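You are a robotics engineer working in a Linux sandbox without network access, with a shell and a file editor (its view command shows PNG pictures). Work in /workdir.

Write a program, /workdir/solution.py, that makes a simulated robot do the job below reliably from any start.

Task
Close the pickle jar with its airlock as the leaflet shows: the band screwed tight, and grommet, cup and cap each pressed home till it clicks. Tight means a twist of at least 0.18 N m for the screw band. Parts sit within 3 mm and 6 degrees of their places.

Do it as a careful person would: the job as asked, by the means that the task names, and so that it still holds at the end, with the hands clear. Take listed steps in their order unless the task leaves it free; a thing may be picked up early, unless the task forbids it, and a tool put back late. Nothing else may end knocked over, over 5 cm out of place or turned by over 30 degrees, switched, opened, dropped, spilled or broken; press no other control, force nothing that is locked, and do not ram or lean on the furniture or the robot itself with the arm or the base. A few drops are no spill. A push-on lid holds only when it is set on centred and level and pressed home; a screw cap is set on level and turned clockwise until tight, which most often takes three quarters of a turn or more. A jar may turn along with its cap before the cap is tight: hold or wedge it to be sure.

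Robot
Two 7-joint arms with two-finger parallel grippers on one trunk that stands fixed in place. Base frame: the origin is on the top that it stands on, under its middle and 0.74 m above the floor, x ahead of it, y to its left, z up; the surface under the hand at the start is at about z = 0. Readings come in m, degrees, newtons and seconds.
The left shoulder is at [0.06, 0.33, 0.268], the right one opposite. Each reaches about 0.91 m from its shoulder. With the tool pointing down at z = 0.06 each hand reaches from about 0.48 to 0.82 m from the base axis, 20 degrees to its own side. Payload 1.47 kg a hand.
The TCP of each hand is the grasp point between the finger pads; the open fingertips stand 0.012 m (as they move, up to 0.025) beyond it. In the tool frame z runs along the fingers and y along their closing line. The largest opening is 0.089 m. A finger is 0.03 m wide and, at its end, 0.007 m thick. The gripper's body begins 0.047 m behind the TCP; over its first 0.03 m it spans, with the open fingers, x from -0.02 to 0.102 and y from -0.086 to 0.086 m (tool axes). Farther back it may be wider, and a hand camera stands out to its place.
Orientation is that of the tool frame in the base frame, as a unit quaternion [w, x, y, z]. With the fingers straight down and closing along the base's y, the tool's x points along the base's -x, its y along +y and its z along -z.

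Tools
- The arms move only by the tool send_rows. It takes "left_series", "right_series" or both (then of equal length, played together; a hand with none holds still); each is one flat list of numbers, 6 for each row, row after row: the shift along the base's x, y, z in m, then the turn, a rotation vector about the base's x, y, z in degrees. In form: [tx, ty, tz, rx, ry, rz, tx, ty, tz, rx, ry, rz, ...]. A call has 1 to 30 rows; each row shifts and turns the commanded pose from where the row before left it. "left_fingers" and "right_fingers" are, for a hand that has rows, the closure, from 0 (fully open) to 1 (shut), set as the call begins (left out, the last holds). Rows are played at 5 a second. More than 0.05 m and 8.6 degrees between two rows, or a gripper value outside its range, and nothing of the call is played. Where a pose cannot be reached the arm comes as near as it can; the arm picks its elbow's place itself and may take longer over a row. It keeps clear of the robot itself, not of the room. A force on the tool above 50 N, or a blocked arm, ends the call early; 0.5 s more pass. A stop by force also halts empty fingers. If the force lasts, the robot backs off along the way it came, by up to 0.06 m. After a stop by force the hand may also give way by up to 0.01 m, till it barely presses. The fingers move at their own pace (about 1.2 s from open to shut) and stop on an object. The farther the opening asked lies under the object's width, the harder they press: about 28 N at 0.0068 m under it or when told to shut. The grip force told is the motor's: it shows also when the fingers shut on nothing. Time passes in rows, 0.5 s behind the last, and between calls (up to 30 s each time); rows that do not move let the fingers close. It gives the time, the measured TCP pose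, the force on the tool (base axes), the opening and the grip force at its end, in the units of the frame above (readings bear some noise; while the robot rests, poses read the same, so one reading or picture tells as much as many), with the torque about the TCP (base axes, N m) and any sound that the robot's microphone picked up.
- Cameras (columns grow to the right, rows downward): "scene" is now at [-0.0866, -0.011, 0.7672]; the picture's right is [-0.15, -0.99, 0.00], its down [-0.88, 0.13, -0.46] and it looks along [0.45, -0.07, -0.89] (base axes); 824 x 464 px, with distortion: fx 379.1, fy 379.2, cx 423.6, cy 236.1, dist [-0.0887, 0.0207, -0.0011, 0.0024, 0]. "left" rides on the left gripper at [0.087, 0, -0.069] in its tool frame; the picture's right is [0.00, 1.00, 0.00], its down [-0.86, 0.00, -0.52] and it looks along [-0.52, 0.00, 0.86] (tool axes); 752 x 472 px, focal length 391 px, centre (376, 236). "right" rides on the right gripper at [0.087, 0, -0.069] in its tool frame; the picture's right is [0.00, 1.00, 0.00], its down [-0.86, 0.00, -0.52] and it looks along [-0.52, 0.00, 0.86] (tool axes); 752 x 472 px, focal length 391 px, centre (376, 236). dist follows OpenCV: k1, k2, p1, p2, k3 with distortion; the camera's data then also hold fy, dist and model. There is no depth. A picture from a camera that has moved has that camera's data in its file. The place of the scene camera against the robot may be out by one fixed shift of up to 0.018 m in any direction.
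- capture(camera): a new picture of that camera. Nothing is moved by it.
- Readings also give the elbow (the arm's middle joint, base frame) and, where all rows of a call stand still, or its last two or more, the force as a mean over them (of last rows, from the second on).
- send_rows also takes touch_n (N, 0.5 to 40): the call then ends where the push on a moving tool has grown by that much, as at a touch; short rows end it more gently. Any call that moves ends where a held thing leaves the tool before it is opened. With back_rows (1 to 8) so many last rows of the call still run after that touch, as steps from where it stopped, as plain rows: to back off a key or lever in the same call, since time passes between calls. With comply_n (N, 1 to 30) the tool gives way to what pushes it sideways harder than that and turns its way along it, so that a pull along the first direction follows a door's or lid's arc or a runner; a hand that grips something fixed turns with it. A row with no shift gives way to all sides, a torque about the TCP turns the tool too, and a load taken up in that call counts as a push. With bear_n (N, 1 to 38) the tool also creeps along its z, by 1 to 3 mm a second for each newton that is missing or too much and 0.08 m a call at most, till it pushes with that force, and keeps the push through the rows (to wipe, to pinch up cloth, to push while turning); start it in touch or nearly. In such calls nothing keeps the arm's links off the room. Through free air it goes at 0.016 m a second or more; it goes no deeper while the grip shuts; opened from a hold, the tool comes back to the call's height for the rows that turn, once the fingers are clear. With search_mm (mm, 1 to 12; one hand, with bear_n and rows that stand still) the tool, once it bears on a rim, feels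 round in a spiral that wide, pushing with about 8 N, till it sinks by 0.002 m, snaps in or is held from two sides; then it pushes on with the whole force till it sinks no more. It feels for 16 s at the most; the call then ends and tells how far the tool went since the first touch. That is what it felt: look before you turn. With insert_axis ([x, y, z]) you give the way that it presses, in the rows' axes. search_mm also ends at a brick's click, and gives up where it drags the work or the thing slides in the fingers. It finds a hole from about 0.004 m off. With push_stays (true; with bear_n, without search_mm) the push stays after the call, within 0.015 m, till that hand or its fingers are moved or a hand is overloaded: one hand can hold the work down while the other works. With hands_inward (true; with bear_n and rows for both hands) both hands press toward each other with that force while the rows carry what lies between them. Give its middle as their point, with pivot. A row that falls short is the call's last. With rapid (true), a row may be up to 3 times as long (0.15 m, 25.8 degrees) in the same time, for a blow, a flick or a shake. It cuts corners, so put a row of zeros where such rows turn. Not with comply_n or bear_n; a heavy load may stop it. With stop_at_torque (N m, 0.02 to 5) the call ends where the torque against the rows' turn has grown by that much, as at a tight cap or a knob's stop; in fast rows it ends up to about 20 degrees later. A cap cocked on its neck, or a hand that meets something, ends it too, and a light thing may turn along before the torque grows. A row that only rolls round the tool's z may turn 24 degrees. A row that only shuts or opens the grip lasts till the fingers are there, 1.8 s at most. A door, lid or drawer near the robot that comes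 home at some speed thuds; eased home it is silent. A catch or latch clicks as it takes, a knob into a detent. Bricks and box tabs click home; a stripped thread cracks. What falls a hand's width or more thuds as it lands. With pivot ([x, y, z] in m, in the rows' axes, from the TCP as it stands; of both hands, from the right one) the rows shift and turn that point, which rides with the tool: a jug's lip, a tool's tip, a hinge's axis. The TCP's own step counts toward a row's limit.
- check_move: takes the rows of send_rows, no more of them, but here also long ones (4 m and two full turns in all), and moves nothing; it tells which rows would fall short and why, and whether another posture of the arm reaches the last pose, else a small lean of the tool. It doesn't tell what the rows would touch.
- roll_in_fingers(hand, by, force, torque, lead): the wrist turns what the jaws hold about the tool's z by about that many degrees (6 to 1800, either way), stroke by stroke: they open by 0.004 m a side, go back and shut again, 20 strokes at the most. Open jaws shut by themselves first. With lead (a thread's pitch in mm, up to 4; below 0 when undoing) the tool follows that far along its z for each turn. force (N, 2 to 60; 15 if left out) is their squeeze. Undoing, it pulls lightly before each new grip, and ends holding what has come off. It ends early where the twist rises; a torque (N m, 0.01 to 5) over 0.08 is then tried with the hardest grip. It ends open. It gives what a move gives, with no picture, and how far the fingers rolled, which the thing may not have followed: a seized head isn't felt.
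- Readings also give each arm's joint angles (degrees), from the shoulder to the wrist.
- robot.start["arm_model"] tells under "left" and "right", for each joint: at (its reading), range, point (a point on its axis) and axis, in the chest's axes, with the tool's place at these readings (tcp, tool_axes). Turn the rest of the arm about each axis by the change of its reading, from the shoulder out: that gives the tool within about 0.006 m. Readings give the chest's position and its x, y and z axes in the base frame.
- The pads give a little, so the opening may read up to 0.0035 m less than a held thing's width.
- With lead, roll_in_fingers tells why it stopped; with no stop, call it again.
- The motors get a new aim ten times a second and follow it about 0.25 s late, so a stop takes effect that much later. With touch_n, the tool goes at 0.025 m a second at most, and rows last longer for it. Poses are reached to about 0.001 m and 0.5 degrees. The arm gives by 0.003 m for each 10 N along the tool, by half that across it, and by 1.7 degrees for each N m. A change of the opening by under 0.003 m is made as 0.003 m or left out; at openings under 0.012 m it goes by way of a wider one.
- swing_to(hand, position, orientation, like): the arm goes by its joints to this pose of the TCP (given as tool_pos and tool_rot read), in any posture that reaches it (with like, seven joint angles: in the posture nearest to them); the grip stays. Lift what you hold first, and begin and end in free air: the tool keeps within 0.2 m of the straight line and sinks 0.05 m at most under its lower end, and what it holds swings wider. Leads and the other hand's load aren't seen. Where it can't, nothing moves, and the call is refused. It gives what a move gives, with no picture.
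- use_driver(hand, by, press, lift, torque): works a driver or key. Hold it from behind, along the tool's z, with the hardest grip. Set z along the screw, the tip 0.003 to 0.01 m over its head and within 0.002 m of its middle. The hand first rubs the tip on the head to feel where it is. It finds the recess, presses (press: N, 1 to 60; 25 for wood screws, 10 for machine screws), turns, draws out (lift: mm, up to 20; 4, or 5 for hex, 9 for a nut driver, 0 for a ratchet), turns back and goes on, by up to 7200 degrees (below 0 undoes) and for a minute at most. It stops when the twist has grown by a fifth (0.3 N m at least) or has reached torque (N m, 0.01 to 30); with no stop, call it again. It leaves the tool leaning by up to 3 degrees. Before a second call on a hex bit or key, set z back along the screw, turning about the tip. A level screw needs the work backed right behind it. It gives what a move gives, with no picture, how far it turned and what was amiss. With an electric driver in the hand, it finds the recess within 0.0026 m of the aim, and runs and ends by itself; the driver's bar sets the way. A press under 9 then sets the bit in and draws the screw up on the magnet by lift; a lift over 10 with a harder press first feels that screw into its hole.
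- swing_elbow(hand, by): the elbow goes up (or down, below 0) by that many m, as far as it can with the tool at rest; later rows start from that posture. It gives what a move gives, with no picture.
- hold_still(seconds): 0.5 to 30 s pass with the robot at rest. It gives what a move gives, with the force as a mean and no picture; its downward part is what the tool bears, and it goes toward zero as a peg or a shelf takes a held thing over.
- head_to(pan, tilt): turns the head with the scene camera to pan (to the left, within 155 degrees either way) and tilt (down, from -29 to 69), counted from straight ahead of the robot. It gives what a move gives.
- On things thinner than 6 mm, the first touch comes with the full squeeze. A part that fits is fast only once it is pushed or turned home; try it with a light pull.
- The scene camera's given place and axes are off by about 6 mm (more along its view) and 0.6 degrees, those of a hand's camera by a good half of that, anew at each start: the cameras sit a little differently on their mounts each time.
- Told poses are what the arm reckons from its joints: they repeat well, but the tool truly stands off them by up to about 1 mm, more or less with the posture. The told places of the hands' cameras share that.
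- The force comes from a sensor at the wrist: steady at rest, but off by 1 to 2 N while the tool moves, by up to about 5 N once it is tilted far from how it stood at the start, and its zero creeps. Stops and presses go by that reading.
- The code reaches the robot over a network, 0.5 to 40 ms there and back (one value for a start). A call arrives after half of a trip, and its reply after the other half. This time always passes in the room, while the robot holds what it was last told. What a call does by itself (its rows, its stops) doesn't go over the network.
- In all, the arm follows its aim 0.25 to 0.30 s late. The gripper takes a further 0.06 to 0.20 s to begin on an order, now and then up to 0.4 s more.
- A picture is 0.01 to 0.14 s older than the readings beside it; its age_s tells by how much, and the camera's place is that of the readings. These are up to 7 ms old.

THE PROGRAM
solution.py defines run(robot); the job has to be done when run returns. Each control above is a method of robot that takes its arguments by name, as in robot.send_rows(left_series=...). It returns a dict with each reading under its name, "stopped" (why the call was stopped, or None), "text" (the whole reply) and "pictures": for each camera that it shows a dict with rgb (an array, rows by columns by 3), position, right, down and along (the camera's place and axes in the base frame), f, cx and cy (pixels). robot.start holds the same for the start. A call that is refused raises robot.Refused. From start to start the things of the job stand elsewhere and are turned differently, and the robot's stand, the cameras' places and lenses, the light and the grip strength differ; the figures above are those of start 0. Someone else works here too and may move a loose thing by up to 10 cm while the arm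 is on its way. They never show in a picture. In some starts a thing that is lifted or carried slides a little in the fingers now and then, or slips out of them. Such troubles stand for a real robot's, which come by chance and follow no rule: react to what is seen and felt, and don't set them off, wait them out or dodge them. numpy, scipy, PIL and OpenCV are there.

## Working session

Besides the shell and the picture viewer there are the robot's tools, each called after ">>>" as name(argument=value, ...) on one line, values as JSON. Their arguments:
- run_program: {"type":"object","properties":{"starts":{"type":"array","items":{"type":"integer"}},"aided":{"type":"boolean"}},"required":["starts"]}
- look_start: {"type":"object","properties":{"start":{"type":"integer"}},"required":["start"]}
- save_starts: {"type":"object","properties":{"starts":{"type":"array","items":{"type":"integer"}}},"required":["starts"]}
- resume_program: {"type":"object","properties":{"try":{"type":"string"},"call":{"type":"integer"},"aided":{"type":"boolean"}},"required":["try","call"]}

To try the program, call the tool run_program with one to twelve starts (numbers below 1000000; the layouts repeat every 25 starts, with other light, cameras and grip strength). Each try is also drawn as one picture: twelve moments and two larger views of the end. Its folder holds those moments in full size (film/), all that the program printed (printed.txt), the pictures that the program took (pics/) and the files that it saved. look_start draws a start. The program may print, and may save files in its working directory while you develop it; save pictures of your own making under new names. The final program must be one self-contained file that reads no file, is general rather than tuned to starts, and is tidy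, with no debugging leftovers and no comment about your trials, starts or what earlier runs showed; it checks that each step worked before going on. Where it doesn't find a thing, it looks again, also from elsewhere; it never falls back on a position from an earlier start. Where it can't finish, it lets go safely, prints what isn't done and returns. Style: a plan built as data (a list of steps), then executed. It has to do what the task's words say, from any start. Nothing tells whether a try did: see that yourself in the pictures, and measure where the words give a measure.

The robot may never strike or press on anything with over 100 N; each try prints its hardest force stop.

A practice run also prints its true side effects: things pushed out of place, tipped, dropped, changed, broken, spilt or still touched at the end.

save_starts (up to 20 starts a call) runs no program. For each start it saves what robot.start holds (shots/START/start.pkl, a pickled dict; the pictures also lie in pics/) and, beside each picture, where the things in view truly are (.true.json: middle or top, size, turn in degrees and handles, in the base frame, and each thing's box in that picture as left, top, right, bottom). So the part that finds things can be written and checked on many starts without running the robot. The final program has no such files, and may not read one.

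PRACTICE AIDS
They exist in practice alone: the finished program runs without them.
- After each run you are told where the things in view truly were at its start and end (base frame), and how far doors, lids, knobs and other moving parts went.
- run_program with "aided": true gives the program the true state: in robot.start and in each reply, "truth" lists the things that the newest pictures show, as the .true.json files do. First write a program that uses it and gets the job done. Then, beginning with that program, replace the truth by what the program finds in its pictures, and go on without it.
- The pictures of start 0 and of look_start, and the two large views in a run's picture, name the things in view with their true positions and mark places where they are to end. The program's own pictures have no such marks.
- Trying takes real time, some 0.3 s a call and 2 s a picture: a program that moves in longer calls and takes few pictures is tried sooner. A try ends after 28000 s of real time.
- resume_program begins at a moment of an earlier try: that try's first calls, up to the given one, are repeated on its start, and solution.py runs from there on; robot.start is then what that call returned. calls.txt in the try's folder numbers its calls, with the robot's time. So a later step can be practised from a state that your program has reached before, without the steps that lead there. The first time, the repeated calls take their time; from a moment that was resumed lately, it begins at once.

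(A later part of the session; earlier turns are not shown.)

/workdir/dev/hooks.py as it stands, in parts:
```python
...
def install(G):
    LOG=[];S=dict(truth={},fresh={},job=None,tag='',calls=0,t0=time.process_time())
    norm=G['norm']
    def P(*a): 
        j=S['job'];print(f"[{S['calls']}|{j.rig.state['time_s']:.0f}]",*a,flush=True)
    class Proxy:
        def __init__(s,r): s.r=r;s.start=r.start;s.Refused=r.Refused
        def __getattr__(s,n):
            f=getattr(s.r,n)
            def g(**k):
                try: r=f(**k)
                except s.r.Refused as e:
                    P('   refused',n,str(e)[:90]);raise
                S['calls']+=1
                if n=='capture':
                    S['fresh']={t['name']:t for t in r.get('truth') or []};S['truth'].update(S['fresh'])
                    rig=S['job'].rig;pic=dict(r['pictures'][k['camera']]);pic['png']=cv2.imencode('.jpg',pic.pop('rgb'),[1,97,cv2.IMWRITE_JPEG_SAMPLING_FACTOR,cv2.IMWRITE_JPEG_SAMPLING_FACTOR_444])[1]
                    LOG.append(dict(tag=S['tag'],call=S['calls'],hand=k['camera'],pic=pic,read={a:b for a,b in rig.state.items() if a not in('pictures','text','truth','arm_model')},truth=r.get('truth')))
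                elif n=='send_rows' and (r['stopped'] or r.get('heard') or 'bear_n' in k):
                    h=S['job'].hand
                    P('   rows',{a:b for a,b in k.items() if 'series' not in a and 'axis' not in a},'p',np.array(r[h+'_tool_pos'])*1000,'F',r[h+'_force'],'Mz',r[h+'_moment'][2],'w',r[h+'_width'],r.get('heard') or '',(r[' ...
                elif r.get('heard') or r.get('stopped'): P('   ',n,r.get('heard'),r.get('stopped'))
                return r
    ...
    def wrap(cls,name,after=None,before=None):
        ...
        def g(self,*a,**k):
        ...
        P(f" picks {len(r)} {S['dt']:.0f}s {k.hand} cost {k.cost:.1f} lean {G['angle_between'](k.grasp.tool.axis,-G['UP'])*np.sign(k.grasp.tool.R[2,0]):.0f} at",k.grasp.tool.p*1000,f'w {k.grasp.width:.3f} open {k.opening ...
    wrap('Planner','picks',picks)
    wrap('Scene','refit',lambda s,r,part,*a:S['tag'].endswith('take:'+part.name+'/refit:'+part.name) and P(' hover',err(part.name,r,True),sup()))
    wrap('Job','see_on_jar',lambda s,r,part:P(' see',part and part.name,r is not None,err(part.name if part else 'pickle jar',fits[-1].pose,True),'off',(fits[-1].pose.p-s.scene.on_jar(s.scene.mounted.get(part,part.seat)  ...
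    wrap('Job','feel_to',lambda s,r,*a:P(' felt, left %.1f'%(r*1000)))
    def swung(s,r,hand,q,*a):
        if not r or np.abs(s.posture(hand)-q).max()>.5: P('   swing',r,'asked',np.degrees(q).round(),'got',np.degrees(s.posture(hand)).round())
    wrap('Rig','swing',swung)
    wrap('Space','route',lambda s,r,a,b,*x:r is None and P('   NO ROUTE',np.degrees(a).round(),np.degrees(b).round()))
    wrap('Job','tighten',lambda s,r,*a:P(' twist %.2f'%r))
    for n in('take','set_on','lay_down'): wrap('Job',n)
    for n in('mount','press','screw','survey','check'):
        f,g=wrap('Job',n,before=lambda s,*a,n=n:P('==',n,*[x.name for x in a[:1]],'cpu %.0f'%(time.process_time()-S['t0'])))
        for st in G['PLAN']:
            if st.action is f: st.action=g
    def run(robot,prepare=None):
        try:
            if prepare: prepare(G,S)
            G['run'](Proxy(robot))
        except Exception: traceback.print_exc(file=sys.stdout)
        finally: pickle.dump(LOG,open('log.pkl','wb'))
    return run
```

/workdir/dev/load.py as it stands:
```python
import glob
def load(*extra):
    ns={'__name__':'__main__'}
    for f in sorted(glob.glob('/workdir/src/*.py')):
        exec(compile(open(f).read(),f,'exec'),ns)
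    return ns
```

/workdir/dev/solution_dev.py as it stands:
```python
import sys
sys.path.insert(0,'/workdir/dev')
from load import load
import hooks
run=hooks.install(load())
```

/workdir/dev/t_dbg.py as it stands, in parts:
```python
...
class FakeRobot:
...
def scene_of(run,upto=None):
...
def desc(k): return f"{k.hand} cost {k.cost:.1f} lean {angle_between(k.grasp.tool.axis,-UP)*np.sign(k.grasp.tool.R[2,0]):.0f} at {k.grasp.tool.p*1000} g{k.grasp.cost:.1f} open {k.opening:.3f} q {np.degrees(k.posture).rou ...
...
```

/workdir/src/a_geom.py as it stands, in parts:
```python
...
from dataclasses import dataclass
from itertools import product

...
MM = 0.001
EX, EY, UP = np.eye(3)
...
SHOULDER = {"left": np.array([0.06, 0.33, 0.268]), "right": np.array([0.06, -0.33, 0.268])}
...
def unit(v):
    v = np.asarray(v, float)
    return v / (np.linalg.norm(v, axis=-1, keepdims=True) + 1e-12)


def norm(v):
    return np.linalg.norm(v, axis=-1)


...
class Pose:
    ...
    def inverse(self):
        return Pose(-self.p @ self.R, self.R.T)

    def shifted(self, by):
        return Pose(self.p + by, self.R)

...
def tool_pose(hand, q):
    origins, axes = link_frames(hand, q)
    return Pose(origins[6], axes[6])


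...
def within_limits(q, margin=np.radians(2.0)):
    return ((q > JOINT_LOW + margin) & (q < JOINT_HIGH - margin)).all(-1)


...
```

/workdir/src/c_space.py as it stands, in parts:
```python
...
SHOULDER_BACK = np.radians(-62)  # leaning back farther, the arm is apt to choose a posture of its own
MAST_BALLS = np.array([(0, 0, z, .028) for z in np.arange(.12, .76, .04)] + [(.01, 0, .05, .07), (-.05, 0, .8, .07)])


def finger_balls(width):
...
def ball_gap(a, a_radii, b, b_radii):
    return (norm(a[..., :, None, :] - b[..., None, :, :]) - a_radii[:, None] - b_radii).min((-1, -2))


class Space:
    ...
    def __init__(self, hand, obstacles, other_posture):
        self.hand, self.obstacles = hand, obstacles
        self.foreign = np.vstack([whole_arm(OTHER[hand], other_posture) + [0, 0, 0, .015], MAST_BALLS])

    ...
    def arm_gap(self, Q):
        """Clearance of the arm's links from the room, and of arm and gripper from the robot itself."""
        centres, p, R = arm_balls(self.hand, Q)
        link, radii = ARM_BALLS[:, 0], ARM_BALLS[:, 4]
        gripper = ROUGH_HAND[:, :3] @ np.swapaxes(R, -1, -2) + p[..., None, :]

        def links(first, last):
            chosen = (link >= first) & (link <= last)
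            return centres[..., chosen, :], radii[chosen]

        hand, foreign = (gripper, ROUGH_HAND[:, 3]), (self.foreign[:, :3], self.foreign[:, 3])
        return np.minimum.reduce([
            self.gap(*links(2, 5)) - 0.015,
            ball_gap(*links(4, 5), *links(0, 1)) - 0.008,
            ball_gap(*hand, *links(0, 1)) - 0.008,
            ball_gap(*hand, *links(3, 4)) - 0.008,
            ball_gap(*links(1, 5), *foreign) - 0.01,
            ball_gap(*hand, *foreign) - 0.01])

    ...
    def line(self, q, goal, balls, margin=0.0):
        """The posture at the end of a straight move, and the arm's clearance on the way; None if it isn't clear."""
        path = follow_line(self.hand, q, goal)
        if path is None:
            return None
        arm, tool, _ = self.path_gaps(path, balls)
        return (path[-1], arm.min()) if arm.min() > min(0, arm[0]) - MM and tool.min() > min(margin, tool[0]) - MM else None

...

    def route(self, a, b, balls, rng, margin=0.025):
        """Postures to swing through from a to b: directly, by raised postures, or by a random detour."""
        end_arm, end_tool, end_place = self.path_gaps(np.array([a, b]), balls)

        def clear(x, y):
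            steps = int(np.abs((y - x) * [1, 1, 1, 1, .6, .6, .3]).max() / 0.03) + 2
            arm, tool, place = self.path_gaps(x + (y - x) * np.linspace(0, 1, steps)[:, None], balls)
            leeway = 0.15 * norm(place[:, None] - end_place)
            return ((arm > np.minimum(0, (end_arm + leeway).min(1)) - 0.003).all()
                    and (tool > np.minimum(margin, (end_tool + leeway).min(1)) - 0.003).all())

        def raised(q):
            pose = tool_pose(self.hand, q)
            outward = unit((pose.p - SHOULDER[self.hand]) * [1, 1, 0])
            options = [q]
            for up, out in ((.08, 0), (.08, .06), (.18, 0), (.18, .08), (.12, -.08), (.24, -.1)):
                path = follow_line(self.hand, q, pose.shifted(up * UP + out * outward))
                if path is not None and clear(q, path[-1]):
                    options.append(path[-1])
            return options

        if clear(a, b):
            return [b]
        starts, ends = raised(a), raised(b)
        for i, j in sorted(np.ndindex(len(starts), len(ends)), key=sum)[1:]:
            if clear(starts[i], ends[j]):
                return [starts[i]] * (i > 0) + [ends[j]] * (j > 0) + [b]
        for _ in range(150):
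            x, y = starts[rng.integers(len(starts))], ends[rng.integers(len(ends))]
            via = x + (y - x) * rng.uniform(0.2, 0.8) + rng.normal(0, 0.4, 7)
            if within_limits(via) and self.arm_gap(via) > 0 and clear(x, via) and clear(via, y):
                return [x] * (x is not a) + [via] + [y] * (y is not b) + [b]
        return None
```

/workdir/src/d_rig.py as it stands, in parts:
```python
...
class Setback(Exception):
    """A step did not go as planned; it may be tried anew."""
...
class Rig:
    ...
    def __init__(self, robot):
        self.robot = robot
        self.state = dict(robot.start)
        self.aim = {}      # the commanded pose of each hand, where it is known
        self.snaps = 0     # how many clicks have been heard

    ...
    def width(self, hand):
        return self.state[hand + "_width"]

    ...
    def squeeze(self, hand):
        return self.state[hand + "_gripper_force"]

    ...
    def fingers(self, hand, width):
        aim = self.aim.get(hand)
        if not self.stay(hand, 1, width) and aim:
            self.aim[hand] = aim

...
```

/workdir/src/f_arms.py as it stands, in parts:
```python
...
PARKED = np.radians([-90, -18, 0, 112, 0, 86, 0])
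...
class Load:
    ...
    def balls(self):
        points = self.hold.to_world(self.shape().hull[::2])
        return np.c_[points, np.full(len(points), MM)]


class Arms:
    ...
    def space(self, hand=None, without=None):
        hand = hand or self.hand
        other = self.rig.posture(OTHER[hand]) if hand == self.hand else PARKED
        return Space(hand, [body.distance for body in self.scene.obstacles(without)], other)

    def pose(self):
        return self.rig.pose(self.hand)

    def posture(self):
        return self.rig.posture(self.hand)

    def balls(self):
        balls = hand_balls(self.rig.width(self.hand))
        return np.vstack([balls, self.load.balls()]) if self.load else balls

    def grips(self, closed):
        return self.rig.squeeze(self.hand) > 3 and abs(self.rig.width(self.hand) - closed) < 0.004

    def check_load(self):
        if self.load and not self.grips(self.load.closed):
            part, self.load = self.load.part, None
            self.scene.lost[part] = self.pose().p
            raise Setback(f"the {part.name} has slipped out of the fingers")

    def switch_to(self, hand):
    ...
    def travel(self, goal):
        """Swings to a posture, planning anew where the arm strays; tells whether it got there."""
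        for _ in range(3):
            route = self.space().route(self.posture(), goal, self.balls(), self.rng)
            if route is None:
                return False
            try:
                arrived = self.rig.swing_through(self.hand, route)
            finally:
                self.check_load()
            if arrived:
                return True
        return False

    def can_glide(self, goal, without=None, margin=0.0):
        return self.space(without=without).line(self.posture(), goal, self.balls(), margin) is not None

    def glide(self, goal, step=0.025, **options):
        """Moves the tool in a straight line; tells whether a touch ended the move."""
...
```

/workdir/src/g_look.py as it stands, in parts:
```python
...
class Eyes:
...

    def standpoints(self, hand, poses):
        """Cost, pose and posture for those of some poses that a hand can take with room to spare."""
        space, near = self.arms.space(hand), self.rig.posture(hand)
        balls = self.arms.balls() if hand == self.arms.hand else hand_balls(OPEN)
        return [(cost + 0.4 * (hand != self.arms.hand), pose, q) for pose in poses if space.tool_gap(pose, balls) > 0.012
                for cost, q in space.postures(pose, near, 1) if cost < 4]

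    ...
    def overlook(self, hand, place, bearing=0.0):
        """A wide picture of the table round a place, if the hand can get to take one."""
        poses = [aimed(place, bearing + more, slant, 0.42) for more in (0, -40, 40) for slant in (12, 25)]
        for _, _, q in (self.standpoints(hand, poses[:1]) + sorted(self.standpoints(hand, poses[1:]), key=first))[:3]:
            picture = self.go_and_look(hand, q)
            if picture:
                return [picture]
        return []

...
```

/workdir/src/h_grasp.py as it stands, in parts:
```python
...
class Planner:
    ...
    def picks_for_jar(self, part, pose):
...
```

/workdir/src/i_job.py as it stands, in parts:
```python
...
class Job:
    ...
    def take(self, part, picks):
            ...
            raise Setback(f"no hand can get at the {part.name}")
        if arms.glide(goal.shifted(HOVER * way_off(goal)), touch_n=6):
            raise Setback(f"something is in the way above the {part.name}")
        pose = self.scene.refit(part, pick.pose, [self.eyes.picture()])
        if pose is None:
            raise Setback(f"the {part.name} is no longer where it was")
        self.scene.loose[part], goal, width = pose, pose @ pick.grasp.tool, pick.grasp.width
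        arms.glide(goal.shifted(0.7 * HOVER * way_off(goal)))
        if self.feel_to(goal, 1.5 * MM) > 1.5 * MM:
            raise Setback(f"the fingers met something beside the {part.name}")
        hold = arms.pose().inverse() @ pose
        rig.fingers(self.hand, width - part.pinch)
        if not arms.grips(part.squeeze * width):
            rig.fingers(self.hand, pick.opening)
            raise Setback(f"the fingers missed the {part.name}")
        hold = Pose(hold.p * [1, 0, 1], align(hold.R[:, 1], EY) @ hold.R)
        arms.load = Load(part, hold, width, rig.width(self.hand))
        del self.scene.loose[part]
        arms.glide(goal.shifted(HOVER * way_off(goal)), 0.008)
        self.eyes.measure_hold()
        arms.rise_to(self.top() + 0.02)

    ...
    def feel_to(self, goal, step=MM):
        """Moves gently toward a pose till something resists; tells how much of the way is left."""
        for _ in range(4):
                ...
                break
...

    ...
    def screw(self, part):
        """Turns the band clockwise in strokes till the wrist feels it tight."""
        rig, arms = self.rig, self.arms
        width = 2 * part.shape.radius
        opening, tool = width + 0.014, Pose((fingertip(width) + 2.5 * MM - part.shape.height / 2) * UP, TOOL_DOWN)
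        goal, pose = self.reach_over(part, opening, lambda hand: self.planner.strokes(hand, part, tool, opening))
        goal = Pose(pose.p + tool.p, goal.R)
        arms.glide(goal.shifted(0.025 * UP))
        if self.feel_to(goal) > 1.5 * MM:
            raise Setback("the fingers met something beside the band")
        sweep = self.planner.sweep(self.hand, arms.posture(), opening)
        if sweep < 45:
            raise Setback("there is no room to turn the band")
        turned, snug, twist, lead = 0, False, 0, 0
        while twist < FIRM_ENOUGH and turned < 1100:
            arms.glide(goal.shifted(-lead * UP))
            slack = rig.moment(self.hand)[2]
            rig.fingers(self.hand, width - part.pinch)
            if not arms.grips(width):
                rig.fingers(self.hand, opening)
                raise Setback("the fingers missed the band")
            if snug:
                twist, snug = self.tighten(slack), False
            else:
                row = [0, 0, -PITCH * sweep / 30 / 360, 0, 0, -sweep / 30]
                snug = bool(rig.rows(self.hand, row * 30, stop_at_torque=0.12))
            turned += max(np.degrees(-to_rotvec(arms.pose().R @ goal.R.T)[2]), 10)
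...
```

```bash
cd /workdir; python3 - <<'E'
import re
def sub(f,a,b,n=1):
    s=open(f).read();assert a in s,(f,a);open(f,'w').write(s.replace(a,b) if n==0 else s.replace(a,b,n))
# grip test
sub('src/f_arms.py','''    def grips(self, closed):
        return self.rig.squeeze(self.hand) > 3 and abs(self.rig.width(self.hand) - closed) < 0.004

    def check_load(self):
        if self.load and not self.grips(self.load.closed):
            part, self.load = self.load.part, None
            self.scene.lost[part] = self.pose().p
            raise Setback(f"the {part.name} has slipped out of the fingers")
''','''    def grips(self, part, width):
        """Whether the fingers hold a part by a wall of some width; a soft part may give."""
        return self.rig.squeeze(self.hand) > 3 and part.squeeze * width - 0.004 < self.rig.width(self.hand) < width + 0.004

    def check_load(self):
        if self.load:
            self.load.closed = self.rig.width(self.hand)
            if not self.grips(self.load.part, self.load.width):
                part, self.load = self.load.part, None
                self.scene.lost[part] = self.pose().p
                raise Setback(f"the {part.name} has slipped out of the fingers")
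''')
sub('src/i_job.py','''        hold = arms.pose().inverse() @ pose
        rig.fingers(self.hand, width - part.pinch)
        if not arms.grips(part.squeeze * width):
            rig.fingers(self.hand, pick.opening)
            raise Setback(f"the fingers missed the {part.name}")
''','''        rig.fingers(self.hand, width - part.pinch)
        if not arms.grips(part, width):
            rig.fingers(self.hand, pick.opening)
            raise Setback(f"the fingers missed the {part.name}")
        hold = arms.pose().inverse() @ pose
''')
sub('src/i_job.py','if not arms.grips(width):','if not arms.grips(part, width):')
sub('src/i_job.py','if self.feel_to(goal, 1.5 * MM) > 1.5 * MM:','if self.feel_to(goal, 1.5 * MM) > 2.5 * MM:')
sub('src/i_job.py','if self.feel_to(goal) > 1.5 * MM:','if self.feel_to(goal) > 2.5 * MM:')
# keep-out
sub('src/c_space.py','''MAST_BALLS = np.array([(0, 0, z, .028) for z in np.arange(.12, .76, .04)] + [(.01, 0, .05, .07), (-.05, 0, .8, .07)])
''','''MAST_BALLS = np.array([(0, 0, z, .028) for z in np.arange(.12, .76, .04)] + [(.01, 0, .05, .07), (-.05, 0, .8, .07)])
BEHIND_MAST = np.array([(x, 0, z, .14) for x in (-.12, -.3) for z in (.05, .2, .35, .5, .65)])
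''')
sub('src/c_space.py',"+ [0, 0, 0, .015], MAST_BALLS])","+ [0, 0, 0, .015], MAST_BALLS, BEHIND_MAST])")
sub('src/c_space.py',"ball_gap(*hand, *links(0, 1)) - 0.008,","ball_gap(*hand, *links(0, 1)) - 0.03,")
sub('src/c_space.py','''                if path is not None and clear(q, path[-1]):''','''                if path is not None and path[-1, 1] > SHOULDER_BACK - 0.1 and clear(q, path[-1]):''')
sub('src/c_space.py','''        if clear(a, b):
            return [b]
        starts, ends = raised(a), raised(b)
        for i, j in sorted(np.ndindex(len(starts), len(ends)), key=sum)[1:]:
            if clear(starts[i], ends[j]):
                return [starts[i]] * (i > 0) + [ends[j]] * (j > 0) + [b]
        for _ in range(150):
            x, y = starts[rng.integers(len(starts))], ends[rng.integers(len(ends))]
            via = x + (y - x) * rng.uniform(0.2, 0.8) + rng.normal(0, 0.4, 7)
            if within_limits(via) and self.arm_gap(via) > 0 and clear(x, via) and clear(via, y):
                return [x] * (x is not a) + [via] + [y] * (y is not b) + [b]
        return None
''','''        if clear(a, b):
            yield [b]
        starts, ends = raised(a), raised(b)
        for i, j in sorted(np.ndindex(len(starts), len(ends)), key=sum)[1:]:
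            if clear(starts[i], ends[j]):
                yield [starts[i]] * (i > 0) + [ends[j]] * (j > 0) + [b]
                break
        for _ in range(200):
            x, y = starts[rng.integers(len(starts))], ends[rng.integers(len(ends))]
            via = x + (y - x) * rng.uniform(0.2, 0.8) + rng.normal(0, 0.4, 7)
            if within_limits(via) and via[1] > SHOULDER_BACK and self.arm_gap(via) > 0 and clear(x, via) and clear(via, y):
                yield [x] * (x is not a) + [via] + [y] * (y is not b) + [b]
''')
sub('src/c_space.py','''    def route(self, a, b, balls, rng, margin=0.025):
        """Postures to swing through from a to b: directly, by raised postures, or by a random detour."""''','''    def routes(self, a, b, balls, rng, margin=0.025):
        """Lists of postures to swing through from a to b: directly, by raised postures, then by random detours."""''')
sub('src/f_arms.py','''        for _ in range(3):
            route = self.space().route(self.posture(), goal, self.balls(), self.rng)
            if route is None:
                return False
''','''        for attempt in range(4):
            if attempt == 2:
                self.back_out()
            routes = list(islice(self.space().routes(self.posture(), goal, self.balls(), self.rng), attempt + 1))
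            if not routes:
                return False
            route = routes[-1]
''')
sub('src/f_arms.py','''    def can_glide(''','''    def back_out(self):
        """Takes the hand a little way toward open space in a straight line."""
        way = SHOULDER[self.hand] + [0.3, 0, 0.1] - self.pose().p
        for shift in (0.08 * unit(way), 0.05 * UP, 0.04 * unit(way)):
            if self.can_glide(self.pose().shifted(shift), margin=0.01):
                self.glide(self.pose().shifted(shift))
                break

    def can_glide(''')
sub('src/a_geom.py','from itertools import product','from itertools import islice, product')
sub('src/g_look.py','''    def standpoints(self, hand, poses):''','''    def standpoints(self, hand, poses, most=4.0):''')
sub('src/g_look.py','if cost < 4]','if cost < most]')
sub('src/g_look.py','''(self.standpoints(hand, poses[:1]) + sorted(self.standpoints(hand, poses[1:]), key=first))[:3]''','''(self.standpoints(hand, poses[:1], 1.5) + sorted(self.standpoints(hand, poses[1:], 1.5), key=first))[:3]''')
# hooks
sub('dev/hooks.py','''j=S['job'];print(f"[{S['calls']}|{j.rig.state['time_s']:.0f}]",*a,flush=True)''','''j=S['job'];print(f"[{S['calls']}|{j.rig.state['time_s']:.0f}]",*a,flush=True,file=OUT)
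    OUT=open('log.txt','w');NOTE=[]
    def note(*a): P(*a);NOTE.append(f"[{S['calls']}] "+' '.join(map(str,a))[:150])
    G['print']=note''')
sub('dev/hooks.py','''    wrap('Space','route',lambda s,r,a,b,*x:r is None and P('   NO ROUTE',np.degrees(a).round(),np.degrees(b).round()))
''','''    wrap('Arms','travel',lambda s,r,b:not r and P('   NO TRAVEL',np.degrees(s.posture()).round(),np.degrees(b).round()))
    wrap('Arms','glide',lambda s,r,g,*a:not r and norm(s.pose().p-g.p)>.001 and P('   resid',(s.pose().p-g.p)*1000,np.degrees(s.posture()).round()))
''')
sub('dev/hooks.py','''                S['calls']+=1
''','''                S['calls']+=1
                if S['calls']>S['limit']: raise RuntimeError('call limit')
''')
sub('dev/hooks.py',"calls=0,t0","calls=0,limit=750,t0")
sub('dev/hooks.py','''        except Exception: traceback.print_exc(file=sys.stdout)
        finally: pickle.dump(LOG,open('log.pkl','wb'))''','''        except Exception: traceback.print_exc(file=OUT);NOTE.append(traceback.format_exc()[-160:])
        finally:
            pickle.dump(LOG,open('log.pkl','wb'));OUT.close()
            print('\\n'.join(NOTE[:4]+NOTE[4:][-3:]))''')
E
cat > build.sh <<'E'
#!/bin/bash
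cat /workdir/src/*.py > /workdir/tmp/built.py && python3 -c "import ast;ast.parse(open('/workdir/tmp/built.py').read())" && cp /workdir/tmp/built.py /workdir/solution.py && wc -l /workdir/solution.py
E
chmod +x build.sh; cp dev/solution_dev.py solution.py; cd dev; OMP_NUM_THREADS=1 python3 - <<'E'
from t_dbg import *
for run,part in (('025_start26',LID),('026_start60',GROMMET),('026_start52',BAND),('026_start69',BELL),('026_start66',LID),('026_start65',SEAL),('026_start56',BAND)):
    job=scene_of(run,part);pose=job.scene.loose[part];r=job.planner.picks_for_jar(part,pose);print(run,part.name,pose.p*1000,len(r),r and desc(r[0]))
E
```

```text
025_start26 lid [215.7 434.1  18.9] 65 left cost 2.8 lean 0 at [ 0.   0.  25.1] g0.3 open 0.044 q [ 61. -61. -65. 163. 122. -69.  -1.]
026_start60 grommet [ 211.1 -337.8   18.3] 39 right cost 3.2 lean 0 at [ 0.   0.  24.8] g0.3 open 0.041 q [ 92. -69. -60. 170. 123. -74. -67.]
026_start52 band [232.5 228.5  18.4] 24 left cost 2.4 lean 0 at [ 0.   0.  18.5] g0.0 open 0.073 q [125. -61. -55. 153. 133. -79. -63.]
026_start69 bell [ 182.9 -441.1   25.3] 77 right cost 3.0 lean 0 at [ 0.   0.  28.5] g0.0 open 0.039 q [ 47. -62. -46. 156. 140. -80. -61.]
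026_start66 lid [215.2 304.3  18.9] 67 left cost 3.2 lean 0 at [ 0.   0.  25.1] g0.3 open 0.044 q [103. -66. -60. 169. 123. -72. -57.]
026_start65 seal [180.8 315.1  13.8] 4 left cost 6.2 lean -15 at [ 5.4  0.  26.3] g1.0 open 0.066 q [102. -63. -69. 164. 133. -71. -99.]
026_start56 band [241.4 226.4  18.3] 24 left cost 2.5 lean 0 at [ 0.   0.  18.5] g0.0 open 0.073 q [  0. -59.  33. 172.  31.  66. -55.]
```

View /workdir/runs/030_start1/film.png

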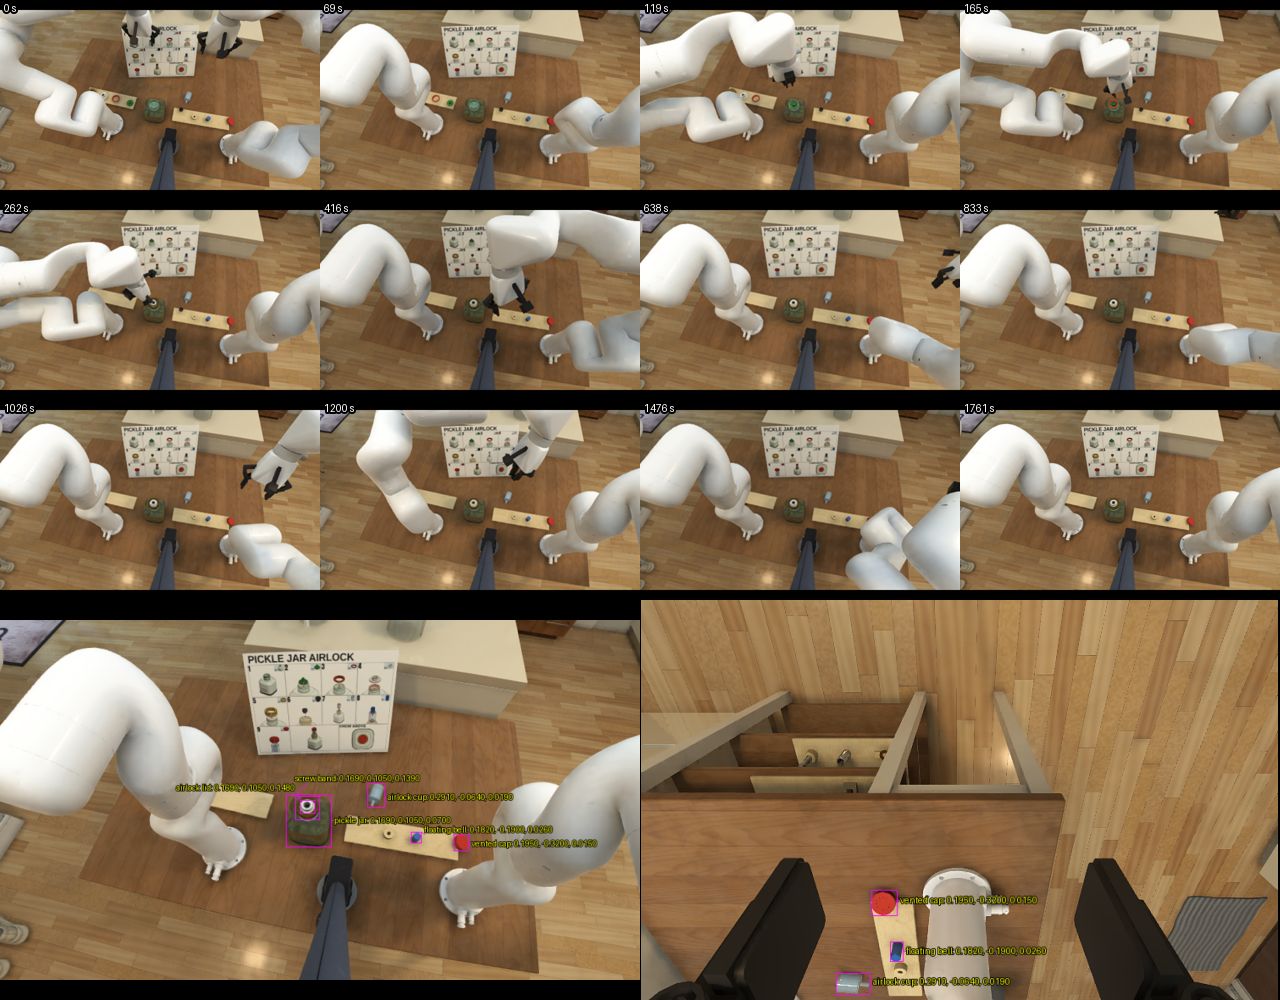

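```bash
cd /workdir/dev; export OMP_NUM_THREADS=1; cat > t4.py <<'E'
from t_dbg import *
import load as LD
G=Job.__init__.__globals__
for pk in ([-90,-18,0,112,0,86,0],[-145,-5,0,115,0,80,0]):
  G['PARKED'][:]=np.radians(pk);print(pk,tool_pose('right',G['PARKED']).p*1000)
  for h in HANDS: FakeRobot.start[h+'_joint angles']=np.array(pk,float)
  for run,part in (('025_start26',SEAL),('025_start26',LID),('026_start60',GROMMET),('026_start52',BAND),('026_start69',BELL),('026_start66',LID),('026_start65',SEAL),('026_start65',LID),('026_start56',BAND),('026_start73',BELL),('025_start43',GROMMET),('026_start71',GROMMET)):
    job=scene_of(run,part);pose=job.scene.loose[part];r=job.planner.picks_for_jar(part,pose);print(run,part.name,pose.p*1000,len(r),r and desc(r[0]))
E
python3 t4.py
```

```text
[-90, -18, 0, 112, 0, 86, 0] [  60.  -712.5  369.5]
025_start26 seal [211.6 354.2  13.9] 29 left cost 3.7 lean 0 at [ 0.   0.  24.1] g0.7 open 0.066 q [ 85. -67. -61. 170. 122. -73. -59.]
025_start26 lid [215.7 434.1  18.9] 65 left cost 2.7 lean 0 at [ 0.   0.  25.1] g0.3 open 0.044 q [ 61. -61. -65. 163. 122. -69.  -1.]
026_start60 grommet [ 211.1 -337.8   18.3] 39 right cost 3.1 lean 0 at [ 0.   0.  24.8] g0.3 open 0.041 q [ 92. -69. -60. 170. 123. -74. -67.]
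026_start52 band [232.5 228.5  18.4] 24 left cost 2.4 lean 0 at [ 0.   0.  18.5] g0.0 open 0.073 q [125. -61. -55. 153. 133. -79. -63.]
026_start69 bell [ 182.9 -441.1   25.3] 77 right cost 2.9 lean 0 at [ 0.   0.  28.5] g0.0 open 0.039 q [ 47. -62. -46. 156. 140. -80. -61.]
026_start66 lid [215.2 304.3  18.9] 67 left cost 3.1 lean 0 at [ 0.   0.  25.1] g0.3 open 0.044 q [103. -66. -60. 169. 123. -72. -57.]
026_start65 seal [180.8 315.1  13.8] 4 left cost 6.1 lean -15 at [ 5.4  0.  26.3] g1.0 open 0.066 q [102. -63. -69. 164. 133. -71. -99.]
026_start65 lid [180.8 395.4  18.9] 28 left cost 3.4 lean -30 at [-4.5  0.  28.5] g1.1 open 0.044 q [-28. -38.  -1. 157.   0.  91.   1.]
026_start56 band [241.4 226.4  18.3] 24 left cost 2.4 lean 0 at [ 0.   0.  18.5] g0.0 open 0.073 q [  0. -59.  33. 172.  31.  66. -55.]
026_start73 bell [ 184.4 -234.    15.3] 27 right cost 3.3 lean 0 at [ 0.   0.  28.5] g0.0 open 0.039 q [132. -67. -60. 169. 123. -73. -59.]
025_start43 grommet [ 225.5 -343.5   18.1] 19 right cost 3.6 lean -15 at [ 6.4  0.  27.1] g0.6 open 0.041 q [-20. -55.   5. 165.  11.  84.  25.]
026_start71 grommet [ 236.3 -281.8   18.2] 48 right cost 2.9 lean 0 at [ 6.   0.  24.8] g0.4 open 0.041 q [109. -62. -52. 154. 135. -79.  29.]
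[-145, -5, 0, 115, 0, 80, 0] [-273.5 -563.5  263.9]
025_start26 seal [211.6 354.2  13.9] 34 left cost 3.8 lean 0 at [ 0.   0.  24.1] g0.7 open 0.066 q [ 84. -65. -60. 170. 123. -70. -61.]
025_start26 lid [215.7 434.1  18.9] 65 left cost 2.7 lean 0 at [ 0.   0.  25.1] g0.3 open 0.044 q [ 59. -62. -52. 154. 135. -79.   8.]
026_start60 grommet [ 211.1 -337.8   18.3] 44 left cost 3.1 lean -15 at [ 4.8  0.  26.9] g0.6 open 0.041 q [ 59.  47.  24.  62.  -3.  69. 107.]
026_start52 band [232.5 228.5  18.4] 48 right cost 0.9 lean 0 at [ 0.   0.  18.5] g0.0 open 0.073 q [73. 25. -0. 94.  0. 62. -2.]
026_start69 bell [ 182.9 -441.1   25.3] 77 right cost 3.1 lean 0 at [ 0.   0.  28.5] g0.0 open 0.039 q [ 47. -62. -46. 156. 140. -80. 120.]
026_start66 lid [215.2 304.3  18.9] 29 right cost 1.7 lean 0 at [ 0.   0.  25.1] g0.3 open 0.044 q [ 53.  45.  39.  68. -27.  76.  90.]
026_start65 seal [180.8 315.1  13.8] 10 right cost 4.4 lean -15 at [ 5.4  0.  26.3] g1.0 open 0.066 q [54. 47. 33. 73. -9. 65. 97.]
026_start65 lid [180.8 395.4  18.9] 30 left cost 3.5 lean -30 at [-4.5  0.  28.5] g1.1 open 0.044 q [-28. -38.  -1. 157.   0.  91.   1.]
026_start56 band [241.4 226.4  18.3] 48 right cost 0.8 lean 0 at [ 0.   0.  18.5] g0.0 open 0.073 q [70. 25.  2. 93. -1. 62. -2.]
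026_start73 bell [ 184.4 -234.    15.3] 20 left cost 1.3 lean 0 at [ 0.   0.  28.5] g0.0 open 0.039 q [ 78.  23.  -0.  95.   0.  62. -12.]
025_start43 grommet [ 225.5 -343.5   18.1] 27 left cost 2.8 lean 0 at [11.   0.  24.8] g0.6 open 0.041 q [ 53.  58.  48.  57. -40.  79.  17.]
026_start71 grommet [ 236.3 -281.8   18.2] 24 left cost 1.1 lean 0 at [ 6.   0.  24.8] g0.4 open 0.041 q [ 74.  34.  -0.  78.   0.  68. -31.]
```

```bash
cd /workdir; cat > solution.py <<'E'
import cv2,numpy as np
def run(robot):
    ims=[]
    for pan in (120,-120):
        robot.head_to(pan=pan,tilt=40)
        ims.append(robot.capture(camera='scene')['pictures']['scene']['rgb'][...,::-1])
    cv2.imwrite('behind.png',cv2.resize(np.hstack(ims),None,fx=.45,fy=.45,interpolation=cv2.INTER_AREA))
E
```

```text
(no output)
```

>>> run_program(starts=[0,1,3,26,29,34], aided=true)

```text
start 0: the program ran to its end; ended at 6 s after 4 calls; force stops 0; side effects: none; picture: runs/031_start0/film.png
truly, at the start (base frame, m): pickle jar middle [0.244, -0.091, 0.07], turned -93.0 degrees; pickle guard middle [0.195, 0.051, 0.021], turned -165.0 degrees; rubber seal middle [0.224, 0.114, 0.014], turned -84.0 degrees; airlock lid middle [0.216, 0.193, 0.019], turned -84.0 degrees; screw band middle [0.208, 0.275, 0.019], turned -84.0 degrees; rubber grommet middle [0.175, -0.224, 0.019], turned -173.0 degrees; airlock cup middle [0.263, -0.328, 0.019], turned -28.0 degrees; vented cap middle [0.264, -0.434, 0.007], turned 2.0 degrees; airlock leaflet middle [0.494, -0.074, 0.133], turned -104.0 degrees; lid board middle [0.22, 0.153, 0.005], turned -84.0 degrees; airlock board middle [0.182, -0.355, 0.012], turned -90.0 degrees
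truly, at the end (base frame, m): airlock cup middle [0.263, -0.328, 0.019], turned -28.0 degrees; vented cap middle [0.264, -0.434, 0.007], turned 2.0 degrees; airlock leaflet middle [0.494, -0.074, 0.133], turned -104.0 degrees

start 1: the program ran to its end; ended at 6 s after 4 calls; force stops 0; side effects: none; picture: runs/031_start1/film.png
truly, at the start (base frame, m): pickle jar middle [0.169, 0.104, 0.07], turned 92.0 degrees; pickle guard middle [0.2, 0.262, 0.021], turned 148.0 degrees; rubber seal middle [0.212, 0.354, 0.014], turned -93.0 degrees; airlock lid middle [0.216, 0.434, 0.019], turned -93.0 degrees; floating bell middle [0.182, -0.19, 0.026], turned -90.0 degrees; screw band middle [0.22, 0.516, 0.019], turned -93.0 degrees; rubber grommet middle [0.212, -0.037, 0.019], turned 170.0 degrees; airlock cup middle [0.291, -0.064, 0.019], turned 170.0 degrees; vented cap middle [0.195, -0.32, 0.015], turned 122.0 degrees; airlock leaflet middle [0.515, 0.138, 0.133], turned -78.0 degrees; airlock board middle [0.182, -0.155, 0.012], turned -90.0 degrees; lid board middle [0.214, 0.394, 0.005], turned -93.0 degrees
truly, at the end (base frame, m): airlock cup middle [0.291, -0.064, 0.019], turned 170.0 degrees; airlock leaflet middle [0.515, 0.138, 0.133], turned -78.0 degrees

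start 3: the program ran to its end; ended at 7 s after 4 calls; force stops 0; side effects: none; picture: runs/031_start3/film.png
truly, at the start (base frame, m): pickle jar middle [0.325, -0.195, 0.07], turned 156.0 degrees; pickle guard middle [0.206, -0.102, 0.021], turned 8.0 degrees; rubber seal middle [0.232, 0.015, 0.014], turned -90.0 degrees; airlock lid middle [0.232, 0.095, 0.019], turned -90.0 degrees; floating bell middle [0.242, -0.481, 0.026], turned -90.0 degrees; screw band middle [0.232, 0.177, 0.019], turned -90.0 degrees; rubber grommet middle [0.297, -0.427, 0.009], turned -37.0 degrees; airlock cup middle [0.272, -0.353, 0.029], turned 40.0 degrees; vented cap middle [0.248, -0.609, 0.015], turned -99.0 degrees; lid board middle [0.232, 0.055, 0.005], turned -90.0 degrees; airlock leaflet middle [0.539, -0.274, 0.133], turned -96.0 degrees
truly, at the end (base frame, m): pickle jar middle [0.325, -0.195, 0.07], turned 156.0 degrees; rubber seal middle [0.232, 0.015, 0.014], turned -90.0 degrees; airlock lid middle [0.232, 0.095, 0.019], turned -90.0 degrees; floating bell middle [0.242, -0.481, 0.026], turned -90.0 degrees; screw band middle [0.232, 0.177, 0.019], turned -90.0 degrees; rubber grommet middle [0.297, -0.427, 0.009], turned -37.0 degrees; airlock cup middle [0.272, -0.353, 0.029], turned 40.0 degrees; vented cap middle [0.248, -0.609, 0.015], turned -99.0 degrees; lid board middle [0.232, 0.055, 0.005], turned -90.0 degrees; airlock leaflet middle [0.539, -0.274, 0.133], turned -96.0 degrees

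start 26: the program ran to its end; ended at 6 s after 4 calls; force stops 0; side effects: none; picture: runs/031_start26/film.png
truly, at the start (base frame, m): pickle jar middle [0.169, 0.104, 0.07], turned 92.0 degrees; pickle guard middle [0.2, 0.262, 0.021], turned 148.0 degrees; rubber seal middle [0.212, 0.354, 0.014], turned -93.0 degrees; airlock lid middle [0.216, 0.434, 0.019], turned -93.0 degrees; floating bell middle [0.182, -0.19, 0.026], turned -90.0 degrees; screw band middle [0.22, 0.516, 0.019], turned -93.0 degrees; rubber grommet middle [0.212, -0.037, 0.019], turned 170.0 degrees; airlock cup middle [0.291, -0.064, 0.019], turned 170.0 degrees; vented cap middle [0.195, -0.32, 0.015], turned 122.0 degrees; airlock leaflet middle [0.515, 0.138, 0.133], turned -78.0 degrees; airlock board middle [0.182, -0.155, 0.012], turned -90.0 degrees
truly, at the end (base frame, m): airlock cup middle [0.291, -0.064, 0.019], turned 170.0 degrees; airlock leaflet middle [0.515, 0.138, 0.133], turned -78.0 degrees

start 29: the program ran to its end; ended at 6 s after 4 calls; force stops 0; side effects: none; picture: runs/031_start29/film.png
truly, at the start (base frame, m): pickle jar middle [0.272, -0.146, 0.07], turned 172.0 degrees; pickle guard middle [0.193, -0.02, 0.019], turned 72.0 degrees; rubber seal middle [0.278, 0.016, 0.014], turned 94.0 degrees; airlock lid middle [0.247, 0.16, 0.019], turned -93.0 degrees; floating bell middle [0.232, -0.44, 0.026], turned -90.0 degrees; screw band middle [0.251, 0.242, 0.019], turned -93.0 degrees; rubber grommet middle [0.342, -0.321, 0.009], turned 173.0 degrees; airlock cup middle [0.311, -0.407, 0.019], turned -122.0 degrees; vented cap middle [0.3, -0.557, 0.007], turned 113.0 degrees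; airlock board middle [0.232, -0.405, 0.012], turned -90.0 degrees; airlock leaflet middle [0.547, -0.079, 0.133], turned -89.0 degrees; lid board middle [0.245, 0.12, 0.005], turned -93.0 degrees
truly, at the end (base frame, m): pickle jar middle [0.272, -0.146, 0.07], turned 172.0 degrees; rubber seal middle [0.278, 0.016, 0.014], turned 94.0 degrees; floating bell middle [0.232, -0.44, 0.026], turned -90.0 degrees; rubber grommet middle [0.342, -0.321, 0.009], turned 173.0 degrees; airlock cup middle [0.311, -0.407, 0.019], turned -122.0 degrees; vented cap middle [0.3, -0.557, 0.007], turned 113.0 degrees; airlock board middle [0.232, -0.405, 0.012], turned -90.0 degrees; airlock leaflet middle [0.547, -0.079, 0.133], turned -89.0 degrees

start 34: the program ran to its end; ended at 6 s after 4 calls; force stops 0; side effects: none; picture: runs/031_start34/film.png
truly, at the start (base frame, m): pickle jar middle [0.233, -0.171, 0.07], turned -90.0 degrees; pickle guard middle [0.253, -0.021, 0.021], turned 57.0 degrees; rubber seal middle [0.254, 0.076, 0.014], turned -84.0 degrees; airlock lid middle [0.245, 0.156, 0.019], turned -84.0 degrees; screw band middle [0.236, 0.237, 0.019], turned -84.0 degrees; rubber grommet middle [0.34, -0.276, 0.009], turned 19.0 degrees; airlock cup middle [0.297, -0.329, 0.022], turned -5.0 degrees; airlock leaflet middle [0.521, -0.178, 0.133], turned -99.0 degrees; airlock board middle [0.228, -0.403, 0.012], turned -90.0 degrees; lid board middle [0.249, 0.116, 0.005], turned -84.0 degrees
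truly, at the end (base frame, m): airlock leaflet middle [0.521, -0.178, 0.133], turned -99.0 degrees
```

```bash
cd /workdir; python3 -c "
import cv2,numpy as np,glob
cv2.imwrite('tmp/a.png',np.vstack([cv2.imread(f) for f in sorted(glob.glob('runs/031*/behind.png'))[:5]]))"; cp dev/solution_dev.py solution.py
```

```text
(no output)
```

View /workdir/tmp/a.png

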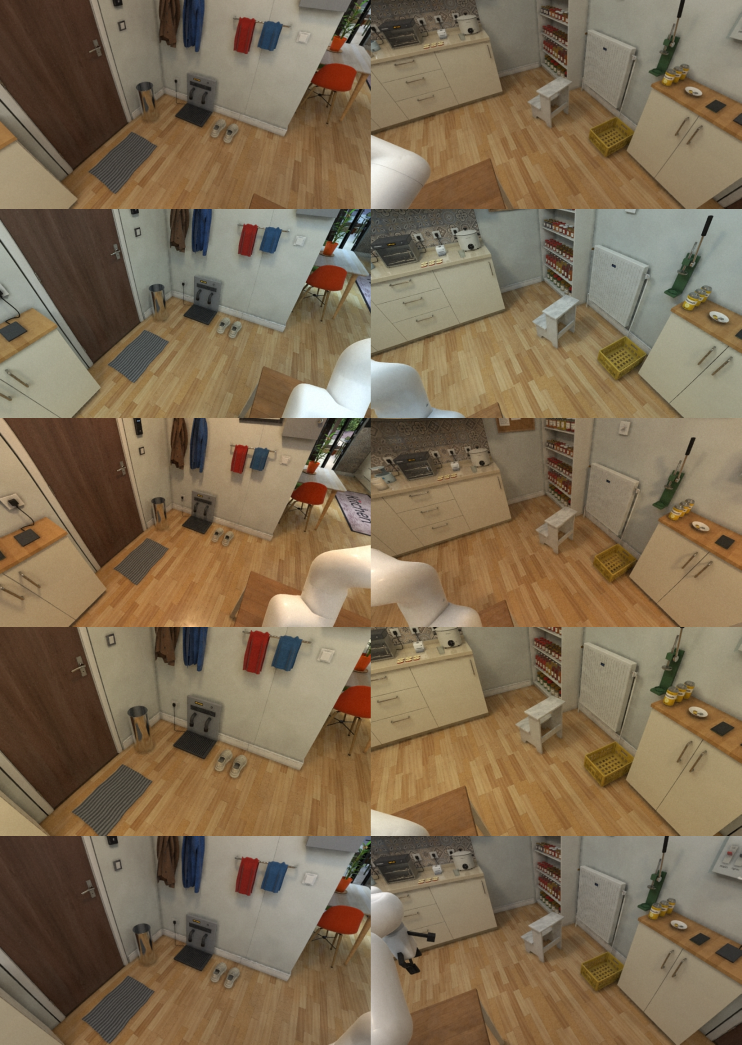

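```bash
cd /workdir; sed -i 's/^PARKED = .*/PARKED = np.radians([-150, -14, 0, 112, 0, 82, 0])  # back and outward, so that the shoulder is off the work too/' src/f_arms.py; sed -i 's/^PARKQ=.*/PARKQ=PARKED/' dev/common.py; cd dev; python3 -c "
from common import *
print(tool_pose('right',PARKED).p)"
```

```text
[-0.29161509 -0.53300507  0.34727654]
```

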